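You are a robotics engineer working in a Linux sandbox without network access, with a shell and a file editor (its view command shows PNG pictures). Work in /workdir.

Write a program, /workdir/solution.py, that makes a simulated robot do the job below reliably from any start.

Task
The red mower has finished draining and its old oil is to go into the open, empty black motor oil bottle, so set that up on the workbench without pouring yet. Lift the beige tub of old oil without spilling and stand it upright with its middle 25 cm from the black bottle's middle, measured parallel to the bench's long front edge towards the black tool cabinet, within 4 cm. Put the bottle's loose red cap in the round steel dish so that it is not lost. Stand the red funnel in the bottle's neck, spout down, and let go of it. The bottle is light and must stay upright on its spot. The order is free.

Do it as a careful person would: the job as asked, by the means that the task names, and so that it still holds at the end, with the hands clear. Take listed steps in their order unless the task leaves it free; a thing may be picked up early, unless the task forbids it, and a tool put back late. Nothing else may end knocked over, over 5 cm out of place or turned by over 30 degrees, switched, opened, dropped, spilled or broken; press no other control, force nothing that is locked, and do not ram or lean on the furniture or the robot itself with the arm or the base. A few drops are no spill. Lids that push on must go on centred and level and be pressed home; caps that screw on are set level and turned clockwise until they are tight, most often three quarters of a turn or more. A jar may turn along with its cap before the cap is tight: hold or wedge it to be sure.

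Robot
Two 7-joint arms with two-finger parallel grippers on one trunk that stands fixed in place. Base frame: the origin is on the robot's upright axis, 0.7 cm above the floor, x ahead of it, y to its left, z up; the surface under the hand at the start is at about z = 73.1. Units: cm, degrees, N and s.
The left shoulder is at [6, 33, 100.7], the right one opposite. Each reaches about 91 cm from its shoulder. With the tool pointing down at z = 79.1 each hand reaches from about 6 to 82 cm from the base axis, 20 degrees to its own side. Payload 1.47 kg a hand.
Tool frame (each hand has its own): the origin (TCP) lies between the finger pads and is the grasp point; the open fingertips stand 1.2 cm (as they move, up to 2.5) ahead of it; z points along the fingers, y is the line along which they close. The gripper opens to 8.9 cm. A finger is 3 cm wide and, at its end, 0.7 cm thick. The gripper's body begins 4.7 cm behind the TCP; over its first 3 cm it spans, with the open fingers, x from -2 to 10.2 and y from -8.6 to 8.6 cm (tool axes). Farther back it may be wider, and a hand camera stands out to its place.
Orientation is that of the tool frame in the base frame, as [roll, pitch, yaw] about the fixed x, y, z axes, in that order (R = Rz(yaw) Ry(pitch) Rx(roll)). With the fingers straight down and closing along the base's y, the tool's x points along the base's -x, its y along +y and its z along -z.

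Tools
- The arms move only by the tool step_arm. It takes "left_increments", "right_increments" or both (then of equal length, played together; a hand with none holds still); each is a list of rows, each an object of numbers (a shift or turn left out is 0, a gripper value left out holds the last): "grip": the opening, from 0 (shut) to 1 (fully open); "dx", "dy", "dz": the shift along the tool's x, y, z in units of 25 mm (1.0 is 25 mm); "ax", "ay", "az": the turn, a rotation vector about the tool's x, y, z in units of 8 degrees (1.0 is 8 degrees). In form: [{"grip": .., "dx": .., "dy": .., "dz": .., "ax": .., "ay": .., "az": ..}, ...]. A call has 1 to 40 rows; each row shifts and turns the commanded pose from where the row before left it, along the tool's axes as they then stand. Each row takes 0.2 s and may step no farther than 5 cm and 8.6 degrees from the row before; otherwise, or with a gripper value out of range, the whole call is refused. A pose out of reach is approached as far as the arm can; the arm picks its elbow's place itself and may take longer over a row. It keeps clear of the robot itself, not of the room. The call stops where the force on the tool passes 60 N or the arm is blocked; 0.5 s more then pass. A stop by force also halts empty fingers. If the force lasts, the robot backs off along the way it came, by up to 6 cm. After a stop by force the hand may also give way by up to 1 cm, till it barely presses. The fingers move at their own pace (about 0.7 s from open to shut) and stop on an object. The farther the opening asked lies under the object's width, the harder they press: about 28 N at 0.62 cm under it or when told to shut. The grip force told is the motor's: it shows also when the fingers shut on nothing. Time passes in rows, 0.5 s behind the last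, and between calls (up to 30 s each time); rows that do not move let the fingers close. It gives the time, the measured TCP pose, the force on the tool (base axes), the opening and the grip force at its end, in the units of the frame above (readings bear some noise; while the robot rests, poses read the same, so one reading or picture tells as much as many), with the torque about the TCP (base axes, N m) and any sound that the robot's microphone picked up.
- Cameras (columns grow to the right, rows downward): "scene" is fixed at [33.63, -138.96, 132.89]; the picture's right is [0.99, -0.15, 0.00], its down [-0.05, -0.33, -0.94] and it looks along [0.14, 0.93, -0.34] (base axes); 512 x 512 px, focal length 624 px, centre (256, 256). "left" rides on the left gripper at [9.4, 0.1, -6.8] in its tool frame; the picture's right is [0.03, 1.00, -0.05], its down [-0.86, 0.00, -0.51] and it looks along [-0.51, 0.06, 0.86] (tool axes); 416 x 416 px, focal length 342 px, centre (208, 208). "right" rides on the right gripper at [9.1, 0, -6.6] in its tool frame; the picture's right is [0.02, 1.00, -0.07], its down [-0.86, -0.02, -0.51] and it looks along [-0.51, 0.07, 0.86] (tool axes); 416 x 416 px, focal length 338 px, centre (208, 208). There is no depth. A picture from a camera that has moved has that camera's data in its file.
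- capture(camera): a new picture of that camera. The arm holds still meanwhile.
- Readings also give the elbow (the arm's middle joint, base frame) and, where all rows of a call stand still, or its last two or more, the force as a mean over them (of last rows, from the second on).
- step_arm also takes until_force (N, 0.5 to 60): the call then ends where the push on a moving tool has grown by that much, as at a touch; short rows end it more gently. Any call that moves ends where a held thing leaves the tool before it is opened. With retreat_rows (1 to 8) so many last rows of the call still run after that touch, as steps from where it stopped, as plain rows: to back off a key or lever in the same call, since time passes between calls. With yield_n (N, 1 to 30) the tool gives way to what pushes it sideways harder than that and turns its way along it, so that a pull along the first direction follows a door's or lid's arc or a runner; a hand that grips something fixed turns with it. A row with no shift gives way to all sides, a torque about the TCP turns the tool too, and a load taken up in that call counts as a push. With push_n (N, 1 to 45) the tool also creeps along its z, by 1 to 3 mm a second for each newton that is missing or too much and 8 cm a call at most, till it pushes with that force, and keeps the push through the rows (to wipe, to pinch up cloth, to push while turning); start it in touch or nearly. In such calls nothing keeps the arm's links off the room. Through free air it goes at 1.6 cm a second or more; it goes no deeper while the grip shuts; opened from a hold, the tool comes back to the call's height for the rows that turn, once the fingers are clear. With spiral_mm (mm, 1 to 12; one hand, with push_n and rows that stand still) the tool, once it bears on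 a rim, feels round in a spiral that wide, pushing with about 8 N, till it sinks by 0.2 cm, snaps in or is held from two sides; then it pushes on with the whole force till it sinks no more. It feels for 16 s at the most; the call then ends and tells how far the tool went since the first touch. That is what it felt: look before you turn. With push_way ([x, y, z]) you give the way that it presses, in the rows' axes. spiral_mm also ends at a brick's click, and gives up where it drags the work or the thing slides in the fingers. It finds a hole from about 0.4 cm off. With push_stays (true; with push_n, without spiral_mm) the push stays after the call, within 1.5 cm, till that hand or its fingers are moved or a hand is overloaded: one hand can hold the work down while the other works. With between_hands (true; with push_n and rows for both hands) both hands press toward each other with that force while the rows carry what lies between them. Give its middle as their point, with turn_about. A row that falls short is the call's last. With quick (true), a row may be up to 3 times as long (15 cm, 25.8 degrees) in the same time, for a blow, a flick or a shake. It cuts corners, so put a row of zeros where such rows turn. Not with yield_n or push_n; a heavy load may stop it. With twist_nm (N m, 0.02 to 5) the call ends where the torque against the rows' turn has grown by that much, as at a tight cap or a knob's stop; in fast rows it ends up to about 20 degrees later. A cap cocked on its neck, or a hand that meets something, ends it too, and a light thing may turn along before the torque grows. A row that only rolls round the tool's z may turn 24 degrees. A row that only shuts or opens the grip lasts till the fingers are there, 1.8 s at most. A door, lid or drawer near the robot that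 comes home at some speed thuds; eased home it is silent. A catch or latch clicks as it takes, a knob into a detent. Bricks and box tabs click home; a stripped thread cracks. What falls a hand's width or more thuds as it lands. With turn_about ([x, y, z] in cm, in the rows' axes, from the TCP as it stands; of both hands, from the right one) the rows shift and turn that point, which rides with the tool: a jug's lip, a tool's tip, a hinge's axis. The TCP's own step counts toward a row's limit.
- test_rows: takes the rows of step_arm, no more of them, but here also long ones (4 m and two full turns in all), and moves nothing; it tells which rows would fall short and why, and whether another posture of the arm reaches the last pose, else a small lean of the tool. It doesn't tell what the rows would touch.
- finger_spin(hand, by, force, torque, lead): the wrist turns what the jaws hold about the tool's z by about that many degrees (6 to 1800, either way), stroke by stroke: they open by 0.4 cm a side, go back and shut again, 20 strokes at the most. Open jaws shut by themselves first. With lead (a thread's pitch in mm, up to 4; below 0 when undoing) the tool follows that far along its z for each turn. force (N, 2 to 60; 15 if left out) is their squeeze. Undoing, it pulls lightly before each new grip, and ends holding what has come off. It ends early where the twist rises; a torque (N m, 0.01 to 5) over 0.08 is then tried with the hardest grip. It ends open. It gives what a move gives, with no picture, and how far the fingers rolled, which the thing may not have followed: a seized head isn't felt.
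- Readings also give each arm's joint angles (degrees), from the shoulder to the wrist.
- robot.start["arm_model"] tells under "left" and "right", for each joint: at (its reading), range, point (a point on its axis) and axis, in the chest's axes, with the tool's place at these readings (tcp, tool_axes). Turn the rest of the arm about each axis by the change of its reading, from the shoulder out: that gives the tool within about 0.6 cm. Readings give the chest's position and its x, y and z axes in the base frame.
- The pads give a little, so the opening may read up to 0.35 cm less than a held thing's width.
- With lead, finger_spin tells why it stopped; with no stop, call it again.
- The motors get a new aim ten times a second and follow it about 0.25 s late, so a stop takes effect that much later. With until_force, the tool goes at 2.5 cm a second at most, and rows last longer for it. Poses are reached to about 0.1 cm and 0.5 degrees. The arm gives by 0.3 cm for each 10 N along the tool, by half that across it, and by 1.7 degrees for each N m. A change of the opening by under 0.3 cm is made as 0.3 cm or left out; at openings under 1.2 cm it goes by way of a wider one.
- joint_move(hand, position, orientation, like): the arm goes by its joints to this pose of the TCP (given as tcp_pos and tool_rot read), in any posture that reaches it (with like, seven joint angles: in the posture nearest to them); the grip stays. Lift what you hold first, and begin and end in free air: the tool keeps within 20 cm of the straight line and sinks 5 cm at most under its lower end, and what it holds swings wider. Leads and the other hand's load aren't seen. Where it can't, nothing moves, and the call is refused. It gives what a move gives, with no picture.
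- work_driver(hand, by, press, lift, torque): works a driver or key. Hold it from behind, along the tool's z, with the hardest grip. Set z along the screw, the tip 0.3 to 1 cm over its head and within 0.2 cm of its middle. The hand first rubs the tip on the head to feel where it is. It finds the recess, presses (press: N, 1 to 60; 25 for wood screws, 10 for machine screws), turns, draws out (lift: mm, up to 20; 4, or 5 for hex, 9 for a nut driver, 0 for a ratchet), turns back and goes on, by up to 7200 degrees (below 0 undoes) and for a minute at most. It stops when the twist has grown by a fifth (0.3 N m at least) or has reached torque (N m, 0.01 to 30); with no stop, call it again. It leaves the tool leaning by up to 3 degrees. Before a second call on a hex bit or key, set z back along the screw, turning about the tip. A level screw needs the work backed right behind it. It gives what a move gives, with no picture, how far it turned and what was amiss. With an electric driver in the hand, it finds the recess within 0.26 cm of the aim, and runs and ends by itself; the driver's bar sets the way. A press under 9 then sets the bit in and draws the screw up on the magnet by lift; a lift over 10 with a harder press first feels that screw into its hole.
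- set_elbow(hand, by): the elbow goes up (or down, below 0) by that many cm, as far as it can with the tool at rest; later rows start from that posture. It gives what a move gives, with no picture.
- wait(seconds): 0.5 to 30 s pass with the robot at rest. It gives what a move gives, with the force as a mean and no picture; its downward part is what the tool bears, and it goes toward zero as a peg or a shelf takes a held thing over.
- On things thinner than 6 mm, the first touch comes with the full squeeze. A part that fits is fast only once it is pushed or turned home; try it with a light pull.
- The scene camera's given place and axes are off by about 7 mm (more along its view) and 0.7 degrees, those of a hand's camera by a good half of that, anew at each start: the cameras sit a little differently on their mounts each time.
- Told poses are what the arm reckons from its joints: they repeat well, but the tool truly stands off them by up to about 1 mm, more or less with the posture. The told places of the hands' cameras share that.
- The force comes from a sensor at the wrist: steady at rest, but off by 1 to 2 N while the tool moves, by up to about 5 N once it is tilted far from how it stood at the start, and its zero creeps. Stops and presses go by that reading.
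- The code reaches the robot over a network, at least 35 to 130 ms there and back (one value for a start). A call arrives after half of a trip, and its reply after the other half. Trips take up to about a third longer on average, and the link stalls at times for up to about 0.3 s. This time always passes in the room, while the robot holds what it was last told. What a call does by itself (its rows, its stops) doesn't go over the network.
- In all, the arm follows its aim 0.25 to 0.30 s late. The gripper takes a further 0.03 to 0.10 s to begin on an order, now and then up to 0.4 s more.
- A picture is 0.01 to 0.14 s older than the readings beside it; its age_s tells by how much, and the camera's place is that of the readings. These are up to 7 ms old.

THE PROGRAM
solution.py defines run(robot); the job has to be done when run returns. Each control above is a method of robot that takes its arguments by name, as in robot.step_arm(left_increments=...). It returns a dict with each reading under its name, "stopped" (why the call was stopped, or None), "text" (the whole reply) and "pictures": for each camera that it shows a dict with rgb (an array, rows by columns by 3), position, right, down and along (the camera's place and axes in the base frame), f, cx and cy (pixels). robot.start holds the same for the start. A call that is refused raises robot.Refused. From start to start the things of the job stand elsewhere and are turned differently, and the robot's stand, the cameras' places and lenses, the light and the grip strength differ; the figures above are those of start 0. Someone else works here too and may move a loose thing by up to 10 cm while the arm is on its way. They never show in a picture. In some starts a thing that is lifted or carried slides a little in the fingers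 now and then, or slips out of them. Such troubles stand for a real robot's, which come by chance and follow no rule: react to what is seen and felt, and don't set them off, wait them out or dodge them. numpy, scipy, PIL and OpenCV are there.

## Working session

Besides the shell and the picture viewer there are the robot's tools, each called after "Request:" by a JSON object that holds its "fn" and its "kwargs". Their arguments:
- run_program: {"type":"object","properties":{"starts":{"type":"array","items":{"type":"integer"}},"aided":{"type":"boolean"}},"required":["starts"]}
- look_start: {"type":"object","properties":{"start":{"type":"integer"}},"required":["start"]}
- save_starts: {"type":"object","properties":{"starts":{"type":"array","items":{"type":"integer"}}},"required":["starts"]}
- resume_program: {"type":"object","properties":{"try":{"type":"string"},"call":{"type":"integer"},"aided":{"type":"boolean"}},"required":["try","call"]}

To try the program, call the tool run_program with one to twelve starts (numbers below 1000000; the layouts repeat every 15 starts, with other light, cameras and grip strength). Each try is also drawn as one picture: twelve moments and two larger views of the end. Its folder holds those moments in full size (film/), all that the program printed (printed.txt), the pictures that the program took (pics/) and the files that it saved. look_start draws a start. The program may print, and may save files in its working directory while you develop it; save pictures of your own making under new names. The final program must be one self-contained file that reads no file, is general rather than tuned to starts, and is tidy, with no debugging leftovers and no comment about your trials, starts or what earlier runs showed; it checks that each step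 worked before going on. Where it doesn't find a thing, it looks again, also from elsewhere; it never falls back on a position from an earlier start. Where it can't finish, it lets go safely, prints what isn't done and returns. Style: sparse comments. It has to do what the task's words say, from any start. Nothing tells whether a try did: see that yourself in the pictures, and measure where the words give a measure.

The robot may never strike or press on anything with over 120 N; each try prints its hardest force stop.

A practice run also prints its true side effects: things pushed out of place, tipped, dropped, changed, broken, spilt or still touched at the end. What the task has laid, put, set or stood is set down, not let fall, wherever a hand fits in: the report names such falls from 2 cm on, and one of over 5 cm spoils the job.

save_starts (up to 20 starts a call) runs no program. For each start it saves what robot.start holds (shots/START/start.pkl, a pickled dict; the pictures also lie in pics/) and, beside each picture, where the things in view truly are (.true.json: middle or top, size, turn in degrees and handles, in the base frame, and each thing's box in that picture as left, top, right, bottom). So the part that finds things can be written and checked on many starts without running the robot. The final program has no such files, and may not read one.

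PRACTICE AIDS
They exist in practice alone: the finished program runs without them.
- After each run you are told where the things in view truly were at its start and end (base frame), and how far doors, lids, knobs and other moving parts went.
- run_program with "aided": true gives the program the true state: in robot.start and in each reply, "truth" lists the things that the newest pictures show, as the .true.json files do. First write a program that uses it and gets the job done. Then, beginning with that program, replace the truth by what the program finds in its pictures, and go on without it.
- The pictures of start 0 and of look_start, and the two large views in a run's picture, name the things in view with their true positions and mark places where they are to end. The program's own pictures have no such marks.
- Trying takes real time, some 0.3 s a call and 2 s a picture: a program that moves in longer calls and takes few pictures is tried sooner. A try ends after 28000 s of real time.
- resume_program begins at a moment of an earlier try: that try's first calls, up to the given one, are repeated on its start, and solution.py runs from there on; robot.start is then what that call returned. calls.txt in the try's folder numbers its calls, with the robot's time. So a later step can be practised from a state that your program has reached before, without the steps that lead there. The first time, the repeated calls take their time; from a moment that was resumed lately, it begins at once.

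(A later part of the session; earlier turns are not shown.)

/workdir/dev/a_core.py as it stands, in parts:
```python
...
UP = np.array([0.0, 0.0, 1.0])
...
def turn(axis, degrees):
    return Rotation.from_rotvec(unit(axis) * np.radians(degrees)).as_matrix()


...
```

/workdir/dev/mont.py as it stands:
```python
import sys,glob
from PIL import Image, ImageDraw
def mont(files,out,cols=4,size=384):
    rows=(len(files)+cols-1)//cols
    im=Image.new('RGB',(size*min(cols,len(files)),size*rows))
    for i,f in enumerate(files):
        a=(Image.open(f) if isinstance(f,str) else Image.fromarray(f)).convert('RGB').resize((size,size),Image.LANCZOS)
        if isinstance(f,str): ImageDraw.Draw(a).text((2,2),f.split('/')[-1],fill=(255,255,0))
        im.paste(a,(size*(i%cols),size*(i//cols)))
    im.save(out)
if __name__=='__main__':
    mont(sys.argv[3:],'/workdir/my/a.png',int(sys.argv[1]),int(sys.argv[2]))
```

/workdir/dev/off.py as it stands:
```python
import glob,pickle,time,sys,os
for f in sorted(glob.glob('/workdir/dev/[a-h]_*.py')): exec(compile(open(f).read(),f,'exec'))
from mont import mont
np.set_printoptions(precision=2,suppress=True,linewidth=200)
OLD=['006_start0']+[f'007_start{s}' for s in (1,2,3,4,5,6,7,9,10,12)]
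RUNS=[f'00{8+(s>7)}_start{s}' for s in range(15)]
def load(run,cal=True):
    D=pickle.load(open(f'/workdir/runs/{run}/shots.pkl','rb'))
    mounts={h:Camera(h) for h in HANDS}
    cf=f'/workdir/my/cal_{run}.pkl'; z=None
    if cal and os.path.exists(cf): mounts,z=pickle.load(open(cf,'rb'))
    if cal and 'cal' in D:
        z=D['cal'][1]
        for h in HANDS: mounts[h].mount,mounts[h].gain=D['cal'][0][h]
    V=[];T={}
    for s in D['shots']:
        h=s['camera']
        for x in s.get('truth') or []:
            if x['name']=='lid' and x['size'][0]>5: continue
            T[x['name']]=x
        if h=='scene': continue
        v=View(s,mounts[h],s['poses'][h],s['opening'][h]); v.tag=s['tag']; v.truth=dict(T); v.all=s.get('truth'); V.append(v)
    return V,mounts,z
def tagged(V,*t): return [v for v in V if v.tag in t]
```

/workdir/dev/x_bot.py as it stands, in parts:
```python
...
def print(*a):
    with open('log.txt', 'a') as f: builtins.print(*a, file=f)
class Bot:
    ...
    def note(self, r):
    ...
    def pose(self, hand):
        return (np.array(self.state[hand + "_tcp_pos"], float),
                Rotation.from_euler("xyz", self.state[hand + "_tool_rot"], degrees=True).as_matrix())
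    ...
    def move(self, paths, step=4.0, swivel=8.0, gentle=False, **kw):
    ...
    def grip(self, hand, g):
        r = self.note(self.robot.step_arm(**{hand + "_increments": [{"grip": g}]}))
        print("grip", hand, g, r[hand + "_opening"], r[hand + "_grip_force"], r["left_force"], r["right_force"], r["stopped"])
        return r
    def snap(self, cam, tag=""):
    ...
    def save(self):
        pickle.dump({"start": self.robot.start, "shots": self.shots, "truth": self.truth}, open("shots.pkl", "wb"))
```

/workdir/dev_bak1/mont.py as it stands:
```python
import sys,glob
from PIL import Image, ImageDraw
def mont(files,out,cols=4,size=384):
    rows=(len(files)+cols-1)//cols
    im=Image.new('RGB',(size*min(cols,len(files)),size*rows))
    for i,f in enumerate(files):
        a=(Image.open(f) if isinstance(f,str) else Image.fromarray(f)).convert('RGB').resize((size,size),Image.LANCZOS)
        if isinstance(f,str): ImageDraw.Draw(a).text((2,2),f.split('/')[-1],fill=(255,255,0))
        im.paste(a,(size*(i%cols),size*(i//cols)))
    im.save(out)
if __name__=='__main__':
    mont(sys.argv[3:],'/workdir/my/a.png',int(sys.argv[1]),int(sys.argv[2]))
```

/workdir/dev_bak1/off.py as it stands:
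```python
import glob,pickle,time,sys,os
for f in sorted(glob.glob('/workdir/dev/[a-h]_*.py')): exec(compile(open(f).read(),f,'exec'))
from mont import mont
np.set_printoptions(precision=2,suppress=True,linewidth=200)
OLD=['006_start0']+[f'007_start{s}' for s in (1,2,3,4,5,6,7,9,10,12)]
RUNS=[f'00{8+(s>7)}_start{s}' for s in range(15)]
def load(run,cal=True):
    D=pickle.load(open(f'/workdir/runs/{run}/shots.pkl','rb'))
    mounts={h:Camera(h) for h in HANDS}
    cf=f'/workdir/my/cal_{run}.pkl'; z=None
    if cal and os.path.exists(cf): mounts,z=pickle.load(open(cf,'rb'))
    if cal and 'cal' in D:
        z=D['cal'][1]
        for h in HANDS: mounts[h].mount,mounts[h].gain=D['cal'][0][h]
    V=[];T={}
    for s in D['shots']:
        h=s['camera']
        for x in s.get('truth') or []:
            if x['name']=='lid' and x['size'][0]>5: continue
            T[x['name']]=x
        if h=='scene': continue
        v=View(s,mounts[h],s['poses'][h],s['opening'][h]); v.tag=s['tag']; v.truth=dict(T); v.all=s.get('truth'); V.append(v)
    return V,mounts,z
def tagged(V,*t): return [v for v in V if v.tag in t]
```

View /workdir/my/a.png

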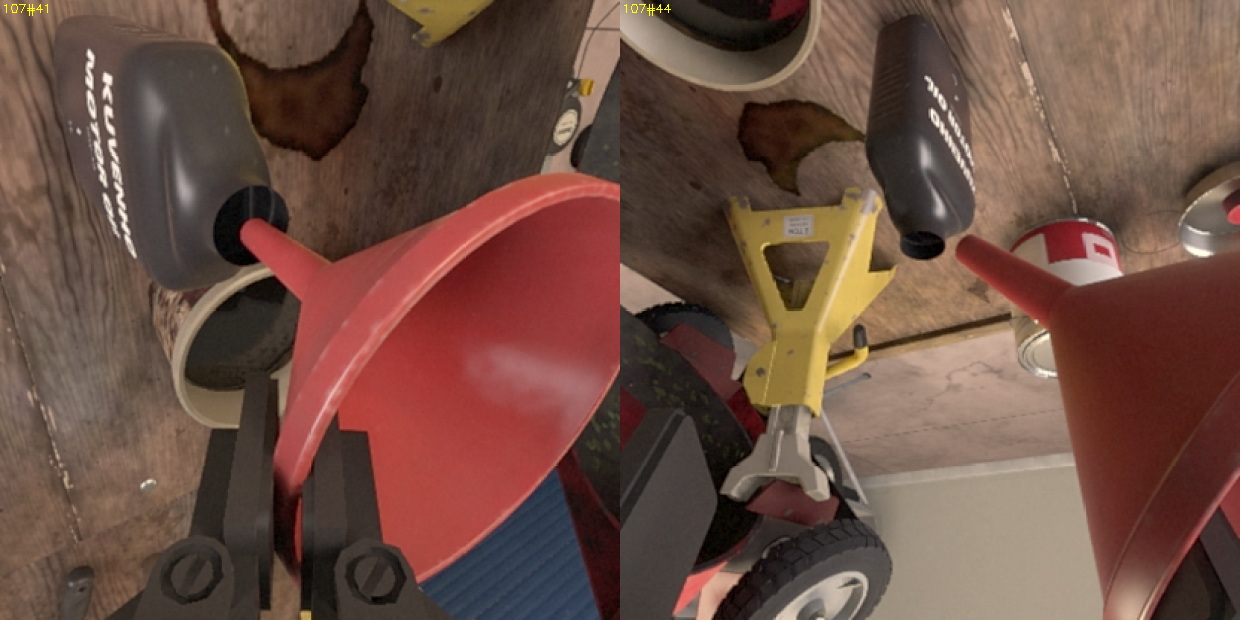

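```bash
cd /workdir/dev; cat > t26.py <<'E'
from off import *
for r in sorted(glob.glob('/workdir/runs/01[234]_*')):
    D=pickle.load(open(r+'/shots.pkl','rb'))
    out=[];last=None
    for i,s in enumerate(D['shots']):
        h=s['camera']; p=s['poses'][h]
        if s['tag'] in('insert','line_up') and s['opening'][h]<1.5:
            x=[x for x in s['truth'] if x['name']=='funnel']
            if x and (last is None or i-last>4):
                x=x[0]; out.append((h,s['opening'][h],p[1].T@(np.array(x['centre'])-p[0]),x['size'][2]))
            last=i
    print(r[14:],out)
E
python3 t26.py; sed -n 112,122p ../runs/014_start107/calls.txt | cut -c1-200; cat x_bot.py | head -80
```

```text
012_start1 [('right', 0.68, array([-0.89, -1.68,  7.88]), 12.2)]
012_start12 [('right', 0.97, array([0.29, 1.95, 8.19]), 12.2)]
012_start2 [('right', 0.64, array([0.67, 2.29, 8.67]), 12.8)]
012_start5 [('right', 0.68, array([-0.67, -2.09,  7.96]), 12.2)]
012_start6 [('right', 0.68, array([0.71, 2.31, 8.61]), 12.8)]
012_start7 [('right', 0.68, array([-0.68,  1.65,  7.67]), 12.2)]
013_start10 [('right', 0.68, array([ 0.65, -2.1 ,  8.09]), 12.5)]
013_start11 [('right', 0.64, array([0.67, 1.76, 7.39]), 12.5)]
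013_start12 [('right', 0.72, array([ 0.7 , -1.86,  8.26]), 12.2)]
013_start13 [('right', 0.72, array([ 0.52, -2.09,  8.13]), 12.5)]
013_start14 [('right', 0.65, array([-0.66, -2.01,  7.85]), 12.5)]
013_start8 [('right', 0.67, array([-0.76, -2.02,  7.82]), 12.2)]
013_start9 [('right', 0.92, array([-0.12,  1.9 ,  8.2 ]), 12.2)]
014_start100 [('right', 0.68, array([ 0.67, -2.05,  7.97]), 12.5)]
014_start101 [('right', 0.72, array([0.64, 2.  , 8.21]), 12.5)]
014_start102 [('right', 0.92, array([ 0.56, -1.77,  8.21]), 12.2)]
014_start103 [('left', 0.72, array([ 0.77, -1.83,  8.15]), 12.5)]
014_start104 [('right', 0.64, array([-1.13,  1.68,  7.71]), 12.5)]
014_start105 [('right', 0.65, array([ 0.79, -1.82,  7.53]), 12.1)]
014_start106 [('right', 0.72, array([ 0.65, -1.82,  8.41]), 12.2)]
014_start107 [('right', 0.67, array([0.69, 1.82, 8.27]), 12.8), ('right', 0.67, array([-0.72,  1.91,  8.18]), 12.8), ('right', 0.72, array([-0.95,  1.34,  8.13]), 12.8)]
014_start108 [('right', 0.65, array([-0.65,  2.12,  8.18]), 12.7)]
014_start109 [('right', 0.68, array([-0.74,  1.83,  7.72]), 12.2)]
014_start110 [('right', 0.68, array([-0.67,  1.79,  7.93]), 12.2)]
014_start111 [('right', 0.71, array([0.68, 1.87, 8.41]), 12.8)]
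112 177.3 s capture
113 178.1 s step_arm
114 180.7 s step_arm
115 180.8 s capture
116 180.9 s capture
117 185.5 s step_arm
118 186.5 s step_arm
119 188.3 s step_arm
120 192.4 s joint_move
121 193.7 s step_arm
122 193.8 s capture

import pickle, time, builtins, warnings
warnings.simplefilter('ignore')
def print(*a):
    with open('log.txt', 'a') as f: builtins.print(*a, file=f)
class Bot:
    def __init__(self, robot):
        self.robot = robot
        self.state = robot.start
        self.shots = []
        self.truth = {}
        self.note(robot.start)
        self.chain = {h: Chain(robot.start, h) for h in HANDS}
    def note(self, r):
        self.state = r
        t = r.get("truth")
        if t:
            if isinstance(t, dict): t = t["things"]
            for x in t:
                if x["name"] == "lid" and x["size"][0] > 5: continue
                self.truth[x["name"]] = x
        return r
    def pose(self, hand):
        return (np.array(self.state[hand + "_tcp_pos"], float),
                Rotation.from_euler("xyz", self.state[hand + "_tool_rot"], degrees=True).as_matrix())
    def rows(self, hand, path, step=4.0, swivel=8.0, gentle=False):
        p = self.pose(hand)
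        return as_rows(route([p] + [(np.asarray(a, float), b) for a, b in path], step, swivel, gentle))
    def test(self, hand, path):
        r = self.robot.test_rows(**{hand + "_increments": self.rows(hand, path, 15, 25)})
        if r["text"] != "every row is in reach": print("TEST", r["text"][:400])
        return r["text"] == "every row is in reach"
    def move(self, paths, step=4.0, swivel=8.0, gentle=False, **kw):
        rows = {h: self.rows(h, p, step, swivel, gentle) for h, p in paths.items()}
        n = max(map(len, rows.values()))
        for h in rows: rows[h] += [{"dx": 0.0}] * (n - len(rows[h]))
        for i in range(0, n, 40):
            r = self.note(self.robot.step_arm(**{h + "_increments": v[i:i + 40] for h, v in rows.items()}, **kw))
            extra = {k: v for k, v in r.items() if k not in self.robot.start and "allow a turn" not in k}
            if extra: print("EXTRA", extra)
            if r["stopped"]:
                print("stopped", r["stopped"]); break
        for h in paths:
            p, R = self.pose(h)
            print("move", h, np.round(p, 2), "err", np.round(p - paths[h][-1][0], 2), np.round(np.degrees(rotvec(R.T @ paths[h][-1][1])), 1), r[h + "_joint angles"], r[h + "_force"], r[h+"_opening"], r["time_s"])
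        return r
    def travel(self, h, pos, rot):
        pos = np.asarray(pos, float)
        q = self.chain[h].posture(pos, rot)
        if q is None:
            print("NO POSTURE", h, pos); return False
        t0 = self.state["time_s"]
        try:
            r = self.note(self.robot.joint_move(hand=h, position=pos.tolist(), orientation=Rotation.from_matrix(rot).as_euler("xyz", degrees=True).tolist(), like=q.tolist()))
        except self.robot.Refused as e:
            print("REFUSED", h, pos, e); return False
        extra = {k: v for k, v in r.items() if k not in self.robot.start and "allow a turn" not in k}
        if extra or r["stopped"]: print("EXTRA", extra, r["stopped"])
        p, R = self.pose(h)
        print("trav", h, np.round(p, 1), "err", np.round(p - pos, 2), np.round(np.degrees(rotvec(R.T @ rot)), 1), "dq", np.round(r[h + "_joint angles"] - q), r[h + "_force"], r[h + "_opening"], round(r["time_s"] - t0, 1))
        return True
    def grip(self, hand, g):
        r = self.note(self.robot.step_arm(**{hand + "_increments": [{"grip": g}]}))
        print("grip", hand, g, r[hand + "_opening"], r[hand + "_grip_force"], r["left_force"], r["right_force"], r["stopped"])
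        return r
    def snap(self, cam, tag=""):
        r = self.robot.capture(camera=cam)
        t = r.get("truth")
        if "left_tcp_pos" in r: self.note(r)
        else:
            s = self.state; self.note(r); self.state = s
        pic = dict(r["pictures"][cam]); pic["camera"] = cam; pic["tag"] = tag; pic["truth"] = t
        pic["poses"] = {h: self.pose(h) for h in HANDS}
        pic["opening"] = {h: self.state[h + "_opening"] for h in HANDS}
        self.shots.append(pic)
        return r
    def save(self):
        pickle.dump({"start": self.robot.start, "shots": self.shots, "truth": self.truth}, open("shots.pkl", "wb"))
```

```bash
cd /workdir/dev; cp -r /workdir/dev /workdir/dev_bak2; cat > x_exp4.py <<'E'

def run(robot):
    np.set_printoptions(precision=2, suppress=True, linewidth=200)
    Bot.__init__ = lambda s, r: (setattr(s,'robot',r), setattr(s,'state',r.start), setattr(s,'shots',[]), setattr(s,'truth',{}), None)[-1]
    b = Bot(robot); h = "right"
    def st(tag, cam="left"):
        b.snap(cam, tag); p, R = b.pose(h); f = b.truth["funnel"]; o = b.truth["motor oil bottle"]
        print("  ==", tag, "funnel", f["centre"], f["tilt"], f["yaw"], "rel", R.T @ (np.array(f["centre"]) - p), "bottle", o["centre"], o["tilt"])
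    st("before")
    b.grip(h, 1.6/8.9); st("open 1.6"); st("own", h)
    b.grip(h, 3/8.9); st("open 3"); st("own", h)
    p, R = b.pose(h)
    b.move({h: [(p - 1.0 * R[:, 2], R)]}, step=0.5); st("back 1"); st("own", h)
    b.move({h: [(p - 2.0 * R[:, 2], R)]}, step=0.5); st("back 2"); st("own", h)
    b.move({h: [(p - 3.0 * R[:, 2], R)]}, step=0.5); st("back 3"); st("own", h)
    b.save()
E
cat a_core.py x_bot.py x_exp4.py > ../solution.py
```

```text
(no output)
```

Request:
{"fn": "resume_program", "kwargs": {"try": "014_start107", "call": 117, "aided": true}}

```text
start 107: the program ran to its end; ended at 192 s after 16 calls; force stops 0; side effects: funnel is still touched; picture: runs/015_start107/film.png
truly, at the start (base frame, cm): funnel middle [28.9, -18.9, 84.4], turned 90.0 degrees; motor oil bottle middle [65.8, 1.9, 89.5], turned -92.0 degrees; jack stand middle [91.4, 16.9, 90.6], turned -112.0 degrees; lid middle [31.4, 10.0, 79.1], turned -90.0 degrees; steel parts dish middle [39.6, 33.4, 80.2], turned -166.0 degrees; plastic tub middle [73.2, -16.2, 82.7], turned -104.0 degrees; workbench top top [57.7, -29.8, 78.0], turned -92.0 degrees
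truly, at the end (base frame, cm): funnel middle [66.4, 2.1, 104.4], turned 44.0 degrees; motor oil bottle middle [65.9, 1.8, 89.5], turned -92.0 degrees; jack stand middle [91.4, 16.9, 90.6], turned -112.0 degrees; lid middle [39.6, 33.3, 80.6], turned -90.0 degrees; steel parts dish middle [39.6, 33.4, 80.2], turned -166.0 degrees; plastic tub middle [73.2, -16.2, 82.7], turned -104.0 degrees; workbench top top [57.7, -29.8, 78.0], turned -92.0 degrees; paint can middle [62.1, 35.0, 86.4], turned -68.0 degrees; jack stand post middle [91.2, 17.0, 101.4], slid to 2.67 (shut 0.0, open 13.6); jack stand release lever middle [88.8, 20.4, 96.0], turned to -0.0 degrees (shut 0.0, open 48.0); red mower rear right wheel middle [91.2, 23.7, 121.9], turned to -0.0 degrees (shut 0.0, open 360.0)
truly, parts that move: red mower rear right wheel turns from 0 (shut) to 360 (open) degrees: -0 at the start, -0 to -0 on the way, -0 at the end; jack stand post slides from 0 (shut) to 136 (open) mm: 26.7 at the start, 26.7 to 26.7 on the way, 26.7 at the end; red mower front right wheel turns from 0 (shut) to 360 (open) degrees: -0 at the start, -0 to -0 on the way, -0 at the end; jack stand release lever turns from 0 (shut) to 48 (open) degrees: -0 at the start, -0 to -0 on the way, -0 at the end
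```

```bash
cd /workdir/runs; d=$(ls -dt */ | head -1); echo $d; cat $d/log.txt
```

```text
015_start107/
  == before funnel [67.1, 2.2, 101.5] 178 44.0 rel [0.76 2.05 8.25] bottle [66.1, 1.7, 89.6] 2
grip right 0.1797752808988764 1.61 0.0 [-0.3, 1.6, 0.5] [0.0, -0.1, -0.3] None
  == open 1.6 funnel [67.5, 2.1, 101.7] 178 44.0 rel [0.74 2.53 8.3 ] bottle [66.3, 1.7, 89.6] 2
  == own funnel [67.5, 2.1, 101.7] 178 44.0 rel [0.74 2.53 8.3 ] bottle [66.2, 1.7, 89.6] 2
grip right 0.33707865168539325 2.95 0.0 [-0.4, 1.5, 0.6] [-0.3, 0.0, -0.4] None
  == open 3 funnel [68.1, 2.0, 102.0] 178 44.0 rel [0.7  3.23 8.36] bottle [66.5, 1.8, 89.6] 4
  == own funnel [68.1, 2.0, 102.0] 178 44.0 rel [0.7  3.23 8.36] bottle [66.5, 1.8, 89.6] 4
move right [ 60.25   1.58 108.09] err [-0.01  0.    0.01] [0. 0. 0.] [38.5, 13.4, 0.1, 92.1, -27.6, 51.8, -37.8] [0.0, -0.2, -0.5] 2.95 189.2
  == back 1 funnel [67.5, 2.1, 102.9] 178 44.0 rel [0.77 3.22 8.29] bottle [66.2, 1.8, 89.5] 2
  == own funnel [67.5, 2.1, 102.9] 178 44.0 rel [0.77 3.22 8.29] bottle [66.2, 1.8, 89.5] 2
move right [ 59.7    1.61 108.92] err [-0.02  0.    0.01] [0. 0. 0.] [38.7, 12.5, 0.4, 91.9, -27.4, 52.9, -37.9] [-0.1, -0.1, -0.5] 2.95 190.4
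  == back 2 funnel [66.9, 2.1, 103.7] 178 44.0 rel [0.74 3.17 8.29] bottle [65.9, 1.8, 89.5] 0
  == own funnel [66.9, 2.1, 103.7] 178 44.0 rel [0.74 3.17 8.29] bottle [65.9, 1.8, 89.5] 0
move right [ 59.19   1.62 109.7 ] err [ 0.02 -0.01 -0.05] [0. 0. 0.] [38.9, 11.7, 0.6, 91.7, -27.4, 54.0, -38.0] [0.2, -0.3, -0.6] 2.95 191.6
  == back 3 funnel [66.4, 2.1, 104.5] 178 44.0 rel [0.73 3.18 8.28] bottle [65.9, 1.8, 89.5] 0
  == own funnel [66.4, 2.1, 104.4] 178 44.0 rel [0.73 3.13 8.37] bottle [65.9, 1.8, 89.5] 0
```

```bash
cd /workdir/dev; cat > x_exp4.py <<'E'

def run(robot):
    np.set_printoptions(precision=2, suppress=True, linewidth=200)
    Bot.__init__ = lambda s, r: (setattr(s,'robot',r), setattr(s,'state',r.start), setattr(s,'shots',[]), setattr(s,'truth',{}), None)[-1]
    b = Bot(robot); h = "right"
    def st(tag, cam="left"):
        b.snap(cam, tag); p, R = b.pose(h); f = b.truth["funnel"]; o = b.truth["motor oil bottle"]
        print("  ==", tag, "funnel", f["centre"], f["tilt"], f["yaw"], "rel", R.T @ (np.array(f["centre"]) - p), "bottle", o["centre"], o["tilt"])
    p, R = b.pose(h)
    for k in range(3):
        b.grip(h, 2.2/8.9); st("open")
        b.grip(h, 0); st("shut")
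    b.grip(h, 2.2/8.9); st("open")
    for k in range(3):
        b.note(robot.wait(seconds=10)); st("wait")
    b.move({h: [(p - 2.0 * R[:, 2], R)]}, step=0.5); st("back 2")
    b.save()
E
cat a_core.py x_bot.py x_exp4.py > ../solution.py
```

```text
(no output)
```

Request:
{"fn": "resume_program", "kwargs": {"try": "014_start107", "call": 117, "aided": true}}

```text
start 107: the program ran to its end; ended at 229 s after 22 calls; force stops 0; side effects: the hand isn't clear of funnel; picture: runs/016_start107/film.png
truly, at the start (base frame, cm): funnel middle [28.9, -18.9, 84.4], turned 90.0 degrees; motor oil bottle middle [65.8, 1.9, 89.5], turned -92.0 degrees; jack stand middle [91.4, 16.9, 90.6], turned -112.0 degrees; lid middle [31.4, 10.0, 79.1], turned -90.0 degrees; steel parts dish middle [39.6, 33.4, 80.2], turned -166.0 degrees; plastic tub middle [73.2, -16.2, 82.7], turned -104.0 degrees; workbench top top [57.7, -29.8, 78.0], turned -92.0 degrees
truly, at the end (base frame, cm): funnel middle [66.4, 2.6, 101.2], turned 58.0 degrees; motor oil bottle middle [65.9, 1.8, 89.5], turned -92.0 degrees; jack stand middle [91.4, 16.9, 90.6], turned -112.0 degrees; lid middle [39.6, 33.3, 80.6], turned -90.0 degrees; steel parts dish middle [39.6, 33.4, 80.2], turned -166.0 degrees; plastic tub middle [73.2, -16.2, 82.7], turned -104.0 degrees; workbench top top [57.7, -29.8, 78.0], turned -92.0 degrees; paint can middle [62.1, 35.0, 86.4], turned -68.0 degrees; jack stand post middle [91.2, 17.0, 101.4], slid to 2.67 (shut 0.0, open 13.6); jack stand release lever middle [88.8, 20.4, 96.0], turned to -0.0 degrees (shut 0.0, open 48.0); red mower rear right wheel middle [91.2, 23.7, 121.9], turned to -0.0 degrees (shut 0.0, open 360.0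)
truly, parts that move: jack stand post slides from 0 (shut) to 136 (open) mm: 26.7 at the start, 26.7 to 26.7 on the way, 26.7 at the end; jack stand release lever turns from 0 (shut) to 48 (open) degrees: -0 at the start, -0 to -0 on the way, -0 at the end; red mower rear right wheel turns from 0 (shut) to 360 (open) degrees: -0 at the start, -0 to -0 on the way, -0 at the end
```

```bash
cd /workdir/runs; d=$(ls -dt */ | head -1); echo $d; cat $d/log.txt
```

```text
016_start107/
grip right 0.24719101123595508 2.21 0.0 [-0.3, 1.6, 0.6] [-0.1, 0.0, -0.2] None
  == open funnel [67.7, 2.0, 101.8] 178 44.0 rel [0.71 2.78 8.33] bottle [66.3, 1.7, 89.6] 3
grip right 0 0.65 27.8 [-0.3, 1.6, 0.5] [-0.2, 0.3, 2.3] None
  == shut funnel [67.0, 2.0, 101.5] 178 44.0 rel [0.73 1.99 8.27] bottle [66.1, 1.6, 89.6] 2
grip right 0.24719101123595508 2.21 0.0 [-0.2, 1.5, 0.8] [0.0, 0.0, -0.3] None
  == open funnel [67.7, 2.0, 101.8] 178 44.0 rel [0.72 2.84 8.3 ] bottle [66.3, 1.7, 89.6] 3
grip right 0 0.65 27.9 [-0.2, 1.5, 0.7] [-0.4, 0.4, 2.4] None
  == shut funnel [67.0, 2.1, 101.5] 178 44.0 rel [0.75 2.02 8.26] bottle [66.1, 1.6, 89.6] 2
grip right 0.24719101123595508 2.21 0.1 [-0.3, 1.5, 0.7] [0.1, 0.0, -0.3] None
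  == open funnel [67.7, 2.0, 101.9] 178 44.0 rel [0.71 2.83 8.34] bottle [66.3, 1.7, 89.6] 3
grip right 0 0.65 27.0 [-0.1, 1.4, 0.6] [-0.1, 0.2, 0.5] None
  == shut funnel [67.0, 2.0, 101.5] 178 44.0 rel [0.7  2.03 8.3 ] bottle [66.0, 1.6, 89.6] 2
grip right 0.24719101123595508 2.21 0.2 [-0.2, 1.5, 0.7] [0.0, -0.2, -0.4] None
  == open funnel [67.7, 2.0, 101.9] 178 44.0 rel [0.7  2.86 8.32] bottle [66.3, 1.7, 89.6] 2
  == wait funnel [67.6, 2.0, 101.8] 179 44.0 rel [0.68 2.72 8.33] bottle [66.3, 1.7, 89.6] 2
  == wait funnel [67.5, 2.0, 101.7] 178 44.0 rel [0.69 2.59 8.36] bottle [66.3, 1.7, 89.6] 2
  == wait funnel [66.4, 2.6, 101.2] 171 58.0 rel [1.3  1.38 8.17] bottle [65.9, 1.8, 89.5] 0
move right [ 59.75   1.73 109.01] err [0.01 0.04 0.06] [-0.1 -0.2  0.1] [38.5, 12.5, 0.5, 91.9, -27.3, 52.6, -38.6] [0.2, -0.4, 0.3] 2.21 229.1
  == back 2 funnel [66.4, 2.6, 101.2] 171 58.0 rel [ 1.08  1.28 10.16] bottle [65.9, 1.8, 89.5] 0
```

```bash
cd /workdir/dev; cat > t26.py <<'E'
from off import *
import re
def vec(s): return np.array([float(x) for x in s.replace(',',' ').split()])
for r in sorted(glob.glob('/workdir/runs/01[234]_*')):
    D=pickle.load(open(r+'/shots.pkl','rb')); S={s['n']:s for s in D['shots']}
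    L=open(r+'/log.txt').read().split('\n')
    necks=[];first=True
    for k,l in enumerate(L):
        m=re.search(r'< note Neck\(\[(.*?)\]',l)
        if m: necks.append(vec(m[1]))
        if '> insert' in l: first=True
        m=re.search(r'< sight_funnel (\w+) holds Funnel\(\[(.*?)\] \[(.*?)\].*tip \[(.*?)\]',l)
        if m:
            n=int(l.split()[0]); s=S[n]
            if s['tag']!='insert' or not first: continue
            first=False
            s=S[n-1] if S[n]['camera']!=m[1] else s
            T={x['name']:x for x in s['truth']}
            f,b=T['funnel'],T['motor oil bottle']
            o,tip=vec(m[2]),vec(m[4]); mid=(o+tip)/2
            Rb=turn(UP,b['yaw']); Rf=turn(UP,f['yaw'])
            p,R=s['poses'][m[1]]
            bc=np.array(b['centre']); fc=np.array(f['centre'])
            nxt=[x for x in L[k:k+14] if 'step_' in x]
            hit='STOP' in nxt[1]
            print(r[14:].ljust(13),m[1][0],'byaw',b['yaw'],'neck0',(Rb.T@(necks[0]-bc))[:2],'neck-2',(Rb.T@(necks[-2]-bc))[:2],'neck',(Rb.T@(necks[-1]-bc))[:2],'fyaw',f['yaw'],f['tilt'],'mid-c',(Rf.T@(mid-fc))[:2],'tabx %.1f'%(R.T@(fc-p))[0],'HIT' if hit else '')
E
python3 t26.py
```

```text
012_start1    r byaw -93.0 neck0 [ 0.06 -0.06] neck-2 [ 0.05 -0.07] neck [ 0.02 -0.03] fyaw -152.0 179 mid-c [-0.9   0.01] tabx -0.8 
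012_start2    r byaw -92.0 neck0 [0.17 0.07] neck-2 [ 0.15 -0.01] neck [ 0.   -0.11] fyaw 88.0 179 mid-c [-1.1   0.18] tabx 0.7 
012_start5    r byaw -87.0 neck0 [0.1  0.01] neck-2 [0.14 0.07] neck [0.02 0.04] fyaw 131.0 180 mid-c [-0.8  -0.08] tabx -0.6 
012_start6    r byaw -84.0 neck0 [-0.15  0.08] neck-2 [-0.12  0.05] neck [-0.14  0.05] fyaw 30.0 180 mid-c [-1.05  0.18] tabx 0.7 
012_start7    r byaw -94.0 neck0 [0.03 0.09] neck-2 [-0.01  0.09] neck [0.23 0.17] fyaw -72.0 180 mid-c [-0.58  0.06] tabx -0.5 
013_start10   r byaw -84.0 neck0 [0.01 0.04] neck-2 [-0.01  0.  ] neck [-0.09  0.02] fyaw 34.0 179 mid-c [-1.16 -0.09] tabx 0.7 
013_start11   r byaw -89.0 neck0 [-0.08  0.03] neck-2 [-0.07  0.02] neck [ 0.05 -0.  ] fyaw 9.0 179 mid-c [-1.08 -0.02] tabx 0.7 
013_start12   r byaw -88.0 neck0 [ 0.11 -0.06] neck-2 [-0.02 -0.09] neck [ 0.1  -0.08] fyaw 34.0 179 mid-c [-1.05  0.05] tabx 0.7 
013_start13   r byaw -83.0 neck0 [0.04 0.02] neck-2 [0.07 0.08] neck [0.05 0.04] fyaw -31.0 180 mid-c [-0.86 -0.18] tabx 0.5 
013_start14   r byaw -88.0 neck0 [-0.06  0.04] neck-2 [-0.02  0.05] neck [-0.1   0.01] fyaw 127.0 179 mid-c [-1.01  0.07] tabx -0.7 
013_start8    r byaw -88.0 neck0 [-0.08 -0.04] neck-2 [-0.07 -0.02] neck [-0.06  0.01] fyaw 166.0 180 mid-c [-0.91 -0.1 ] tabx -0.7 
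013_start9    r byaw -89.0 neck0 [ 0.02 -0.02] neck-2 [ 0.04 -0.04] neck [-0.08 -0.07] fyaw -10.0 180 mid-c [-1.08  0.02] tabx -0.1 
014_start100  r byaw -84.0 neck0 [0.08 0.03] neck-2 [0.15 0.  ] neck [0.15 0.08] fyaw 34.0 179 mid-c [-0.9   0.14] tabx 0.6 
014_start101  r byaw -89.0 neck0 [-0.01 -0.01] neck-2 [-0.06 -0.01] neck [-0.22 -0.04] fyaw 4.0 179 mid-c [-1.03  0.35] tabx 0.6 
014_start102  r byaw -88.0 neck0 [0.12 0.03] neck-2 [0.08 0.03] neck [0.07 0.02] fyaw 36.0 180 mid-c [-1.04  0.02] tabx 0.6 
014_start103  l byaw -83.0 neck0 [0.07 0.06] neck-2 [-0.03  0.03] neck [ 0.01 -0.19] fyaw -58.0 179 mid-c [-1.11  0.06] tabx 0.7 
014_start104  r byaw -88.0 neck0 [-0.01  0.08] neck-2 [0.   0.29] neck [0.03 0.23] fyaw -88.0 178 mid-c [-1.21 -0.23] tabx -1.1 
014_start105  r byaw -96.0 neck0 [0.12 0.03] neck-2 [ 0.19 -0.02] neck [0.16 0.02] fyaw -8.0 180 mid-c [-0.93 -0.18] tabx 0.7 
014_start106  r byaw -93.0 neck0 [-0.04 -0.04] neck-2 [ 0.05 -0.13] neck [ 0.07 -0.14] fyaw -11.0 179 mid-c [-1.11  0.1 ] tabx 0.7 
014_start107  r byaw -92.0 neck0 [0.11 0.01] neck-2 [0.14 0.08] neck [0.22 0.22] fyaw 44.0 179 mid-c [-1.02  0.32] tabx 0.7 HIT
014_start107  r byaw -79.0 neck0 [ 4.72 -3.56] neck-2 [0.24 0.01] neck [0.18 0.06] fyaw -43.0 178 mid-c [-1.4   0.03] tabx -0.7 HIT
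014_start107  r byaw -79.0 neck0 [ 4.72 -3.56] neck-2 [ 0.17 -0.03] neck [0.19 0.05] fyaw -61.0 179 mid-c [-1.23 -0.02] tabx -1.0 
014_start108  r byaw -94.0 neck0 [-0.06  0.14] neck-2 [0.02 0.23] neck [-0.09  0.09] fyaw -50.0 180 mid-c [-1.12  0.02] tabx -0.6 
014_start109  r byaw -89.0 neck0 [0.02 0.09] neck-2 [0.08 0.09] neck [-0.08  0.13] fyaw -89.0 179 mid-c [-1.32  0.13] tabx -0.8 
014_start110  r byaw -87.0 neck0 [ 0.06 -0.01] neck-2 [0.05 0.02] neck [0.02 0.05] fyaw -84.0 179 mid-c [-1.12 -0.06] tabx -0.6 
014_start111  r byaw -84.0 neck0 [-0.03  0.04] neck-2 [0.05 0.02] neck [0.04 0.11] fyaw 32.0 180 mid-c [-1.02  0.07] tabx 0.7 
```

```bash
cd /workdir/dev; cat > x_exp4.py <<'E'

def run(robot):
    np.set_printoptions(precision=2, suppress=True, linewidth=200)
    Bot.__init__ = lambda s, r: (setattr(s,'robot',r), setattr(s,'state',r.start), setattr(s,'shots',[]), setattr(s,'truth',{}), None)[-1]
    b = Bot(robot); h = "right"
    def st(tag, cam="right"):
        b.snap(cam, tag); p, R = b.pose(h); f = b.truth["funnel"]
        builtins.print("  ==", tag, "funnel", f["centre"], f["tilt"], f["yaw"], "rel", R.T @ (np.array(f["centre"]) - p))
    st("before")
    b.grip(h, 2.2/8.9); st("open")
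E
cat a_core.py x_bot.py x_exp4.py > ../solution.py
```

```text
(no output)
```

Request:
{"fn": "resume_program", "kwargs": {"try": "014_start107", "call": 98, "aided": true}}

```text
start 107: the program ran to its end; ended at 168 s after 3 calls; force stops 0; side effects: funnel is still touched; picture: runs/017_start107/film.png
truly, at the start (base frame, cm): funnel middle [28.9, -18.9, 84.4], turned 90.0 degrees; motor oil bottle middle [65.8, 1.9, 89.5], turned -92.0 degrees; jack stand middle [91.4, 16.9, 90.6], turned -112.0 degrees; lid middle [31.4, 10.0, 79.1], turned -90.0 degrees; steel parts dish middle [39.6, 33.4, 80.2], turned -166.0 degrees; plastic tub middle [73.2, -16.2, 82.7], turned -104.0 degrees; workbench top top [57.7, -29.8, 78.0], turned -92.0 degrees
truly, at the end (base frame, cm): funnel middle [67.7, 2.2, 108.5], turned 44.0 degrees; motor oil bottle middle [65.8, 1.9, 89.5], turned -92.0 degrees; jack stand middle [91.4, 16.9, 90.6], turned -112.0 degrees; lid middle [39.6, 33.3, 80.6], turned -90.0 degrees; steel parts dish middle [39.6, 33.4, 80.2], turned -166.0 degrees; plastic tub middle [73.2, -16.2, 82.7], turned -104.0 degrees; workbench top top [57.7, -29.8, 78.0], turned -92.0 degrees; paint can middle [62.1, 35.0, 86.4], turned -68.0 degrees; jack stand post middle [91.2, 17.0, 101.4], slid to 2.67 (shut 0.0, open 13.6); jack stand release lever middle [88.8, 20.4, 96.0], turned to -0.0 degrees (shut 0.0, open 48.0); red mower rear right wheel middle [91.2, 23.7, 121.9], turned to -0.0 degrees (shut 0.0, open 360.0); red mower front right wheel middle [89.0, -31.5, 121.9], turned to -0.0 degrees (shut 0.0, open 360.0)
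truly, parts that move: red mower rear right wheel turns from 0 (shut) to 360 (open) degrees: -0 at the start, -0 to -0 on the way, -0 at the end; jack stand post slides from 0 (shut) to 136 (open) mm: 26.7 at the start, 26.7 to 26.7 on the way, 26.7 at the end; red mower front right wheel turns from 0 (shut) to 360 (open) degrees: -0 at the start, -0 to -0 on the way, -0 at the end; jack stand release lever turns from 0 (shut) to 48 (open) degrees: -0 at the start, -0 to -0 on the way, -0 at the end
  == before funnel [66.9, 2.2, 108.2] 179 44.0 rel [0.78 1.91 8.29]
  == open funnel [67.7, 2.2, 108.5] 179 44.0 rel [0.76 2.73 8.38]
```

Request:
{"fn": "resume_program", "kwargs": {"try": "014_start107", "call": 116, "aided": true}}

```text
start 107: the program ran to its end; ended at 182 s after 3 calls; force stops 0; side effects: funnel is still touched; picture: runs/018_start107/film.png
truly, at the start (base frame, cm): funnel middle [28.9, -18.9, 84.4], turned 90.0 degrees; motor oil bottle middle [65.8, 1.9, 89.5], turned -92.0 degrees; jack stand middle [91.4, 16.9, 90.6], turned -112.0 degrees; lid middle [31.4, 10.0, 79.1], turned -90.0 degrees; steel parts dish middle [39.6, 33.4, 80.2], turned -166.0 degrees; plastic tub middle [73.2, -16.2, 82.7], turned -104.0 degrees; workbench top top [57.7, -29.8, 78.0], turned -92.0 degrees
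truly, at the end (base frame, cm): funnel middle [67.6, 2.1, 105.9], turned 44.0 degrees; motor oil bottle middle [66.2, 1.8, 89.5], turned -92.0 degrees; jack stand middle [91.4, 16.9, 90.6], turned -112.0 degrees; lid middle [39.6, 33.3, 80.6], turned -90.0 degrees; steel parts dish middle [39.6, 33.4, 80.2], turned -166.0 degrees; plastic tub middle [73.2, -16.2, 82.7], turned -104.0 degrees; workbench top top [57.7, -29.8, 78.0], turned -92.0 degrees; paint can middle [62.1, 35.0, 86.4], turned -68.0 degrees; jack stand post middle [91.2, 17.0, 101.4], slid to 2.67 (shut 0.0, open 13.6); jack stand release lever middle [88.8, 20.4, 96.0], turned to -0.0 degrees (shut 0.0, open 48.0); red mower rear right wheel middle [91.2, 23.7, 121.9], turned to -0.0 degrees (shut 0.0, open 360.0); red mower front right wheel middle [89.0, -31.5, 121.9], turned to -0.0 degrees (shut 0.0, open 360.0); red mower oil drain plug middle [105.4, 0.2, 108.0], turned -92.0 degrees
truly, parts that move: jack stand post slides from 0 (shut) to 136 (open) mm: 26.7 at the start, 26.7 to 26.7 on the way, 26.7 at the end; jack stand release lever turns from 0 (shut) to 48 (open) degrees: -0 at the start, -0 to -0 on the way, -0 at the end; red mower rear right wheel turns from 0 (shut) to 360 (open) degrees: -0 at the start, -0 to -0 on the way, -0 at the end; red mower front right wheel turns from 0 (shut) to 360 (open) degrees: -0 at the start, -0 to -0 on the way, -0 at the end
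  == before funnel [67.0, 2.1, 105.6] 179 44.0 rel [0.71 2.07 8.31]
  == open funnel [67.6, 2.1, 105.9] 179 44.0 rel [0.71 2.77 8.36]
```

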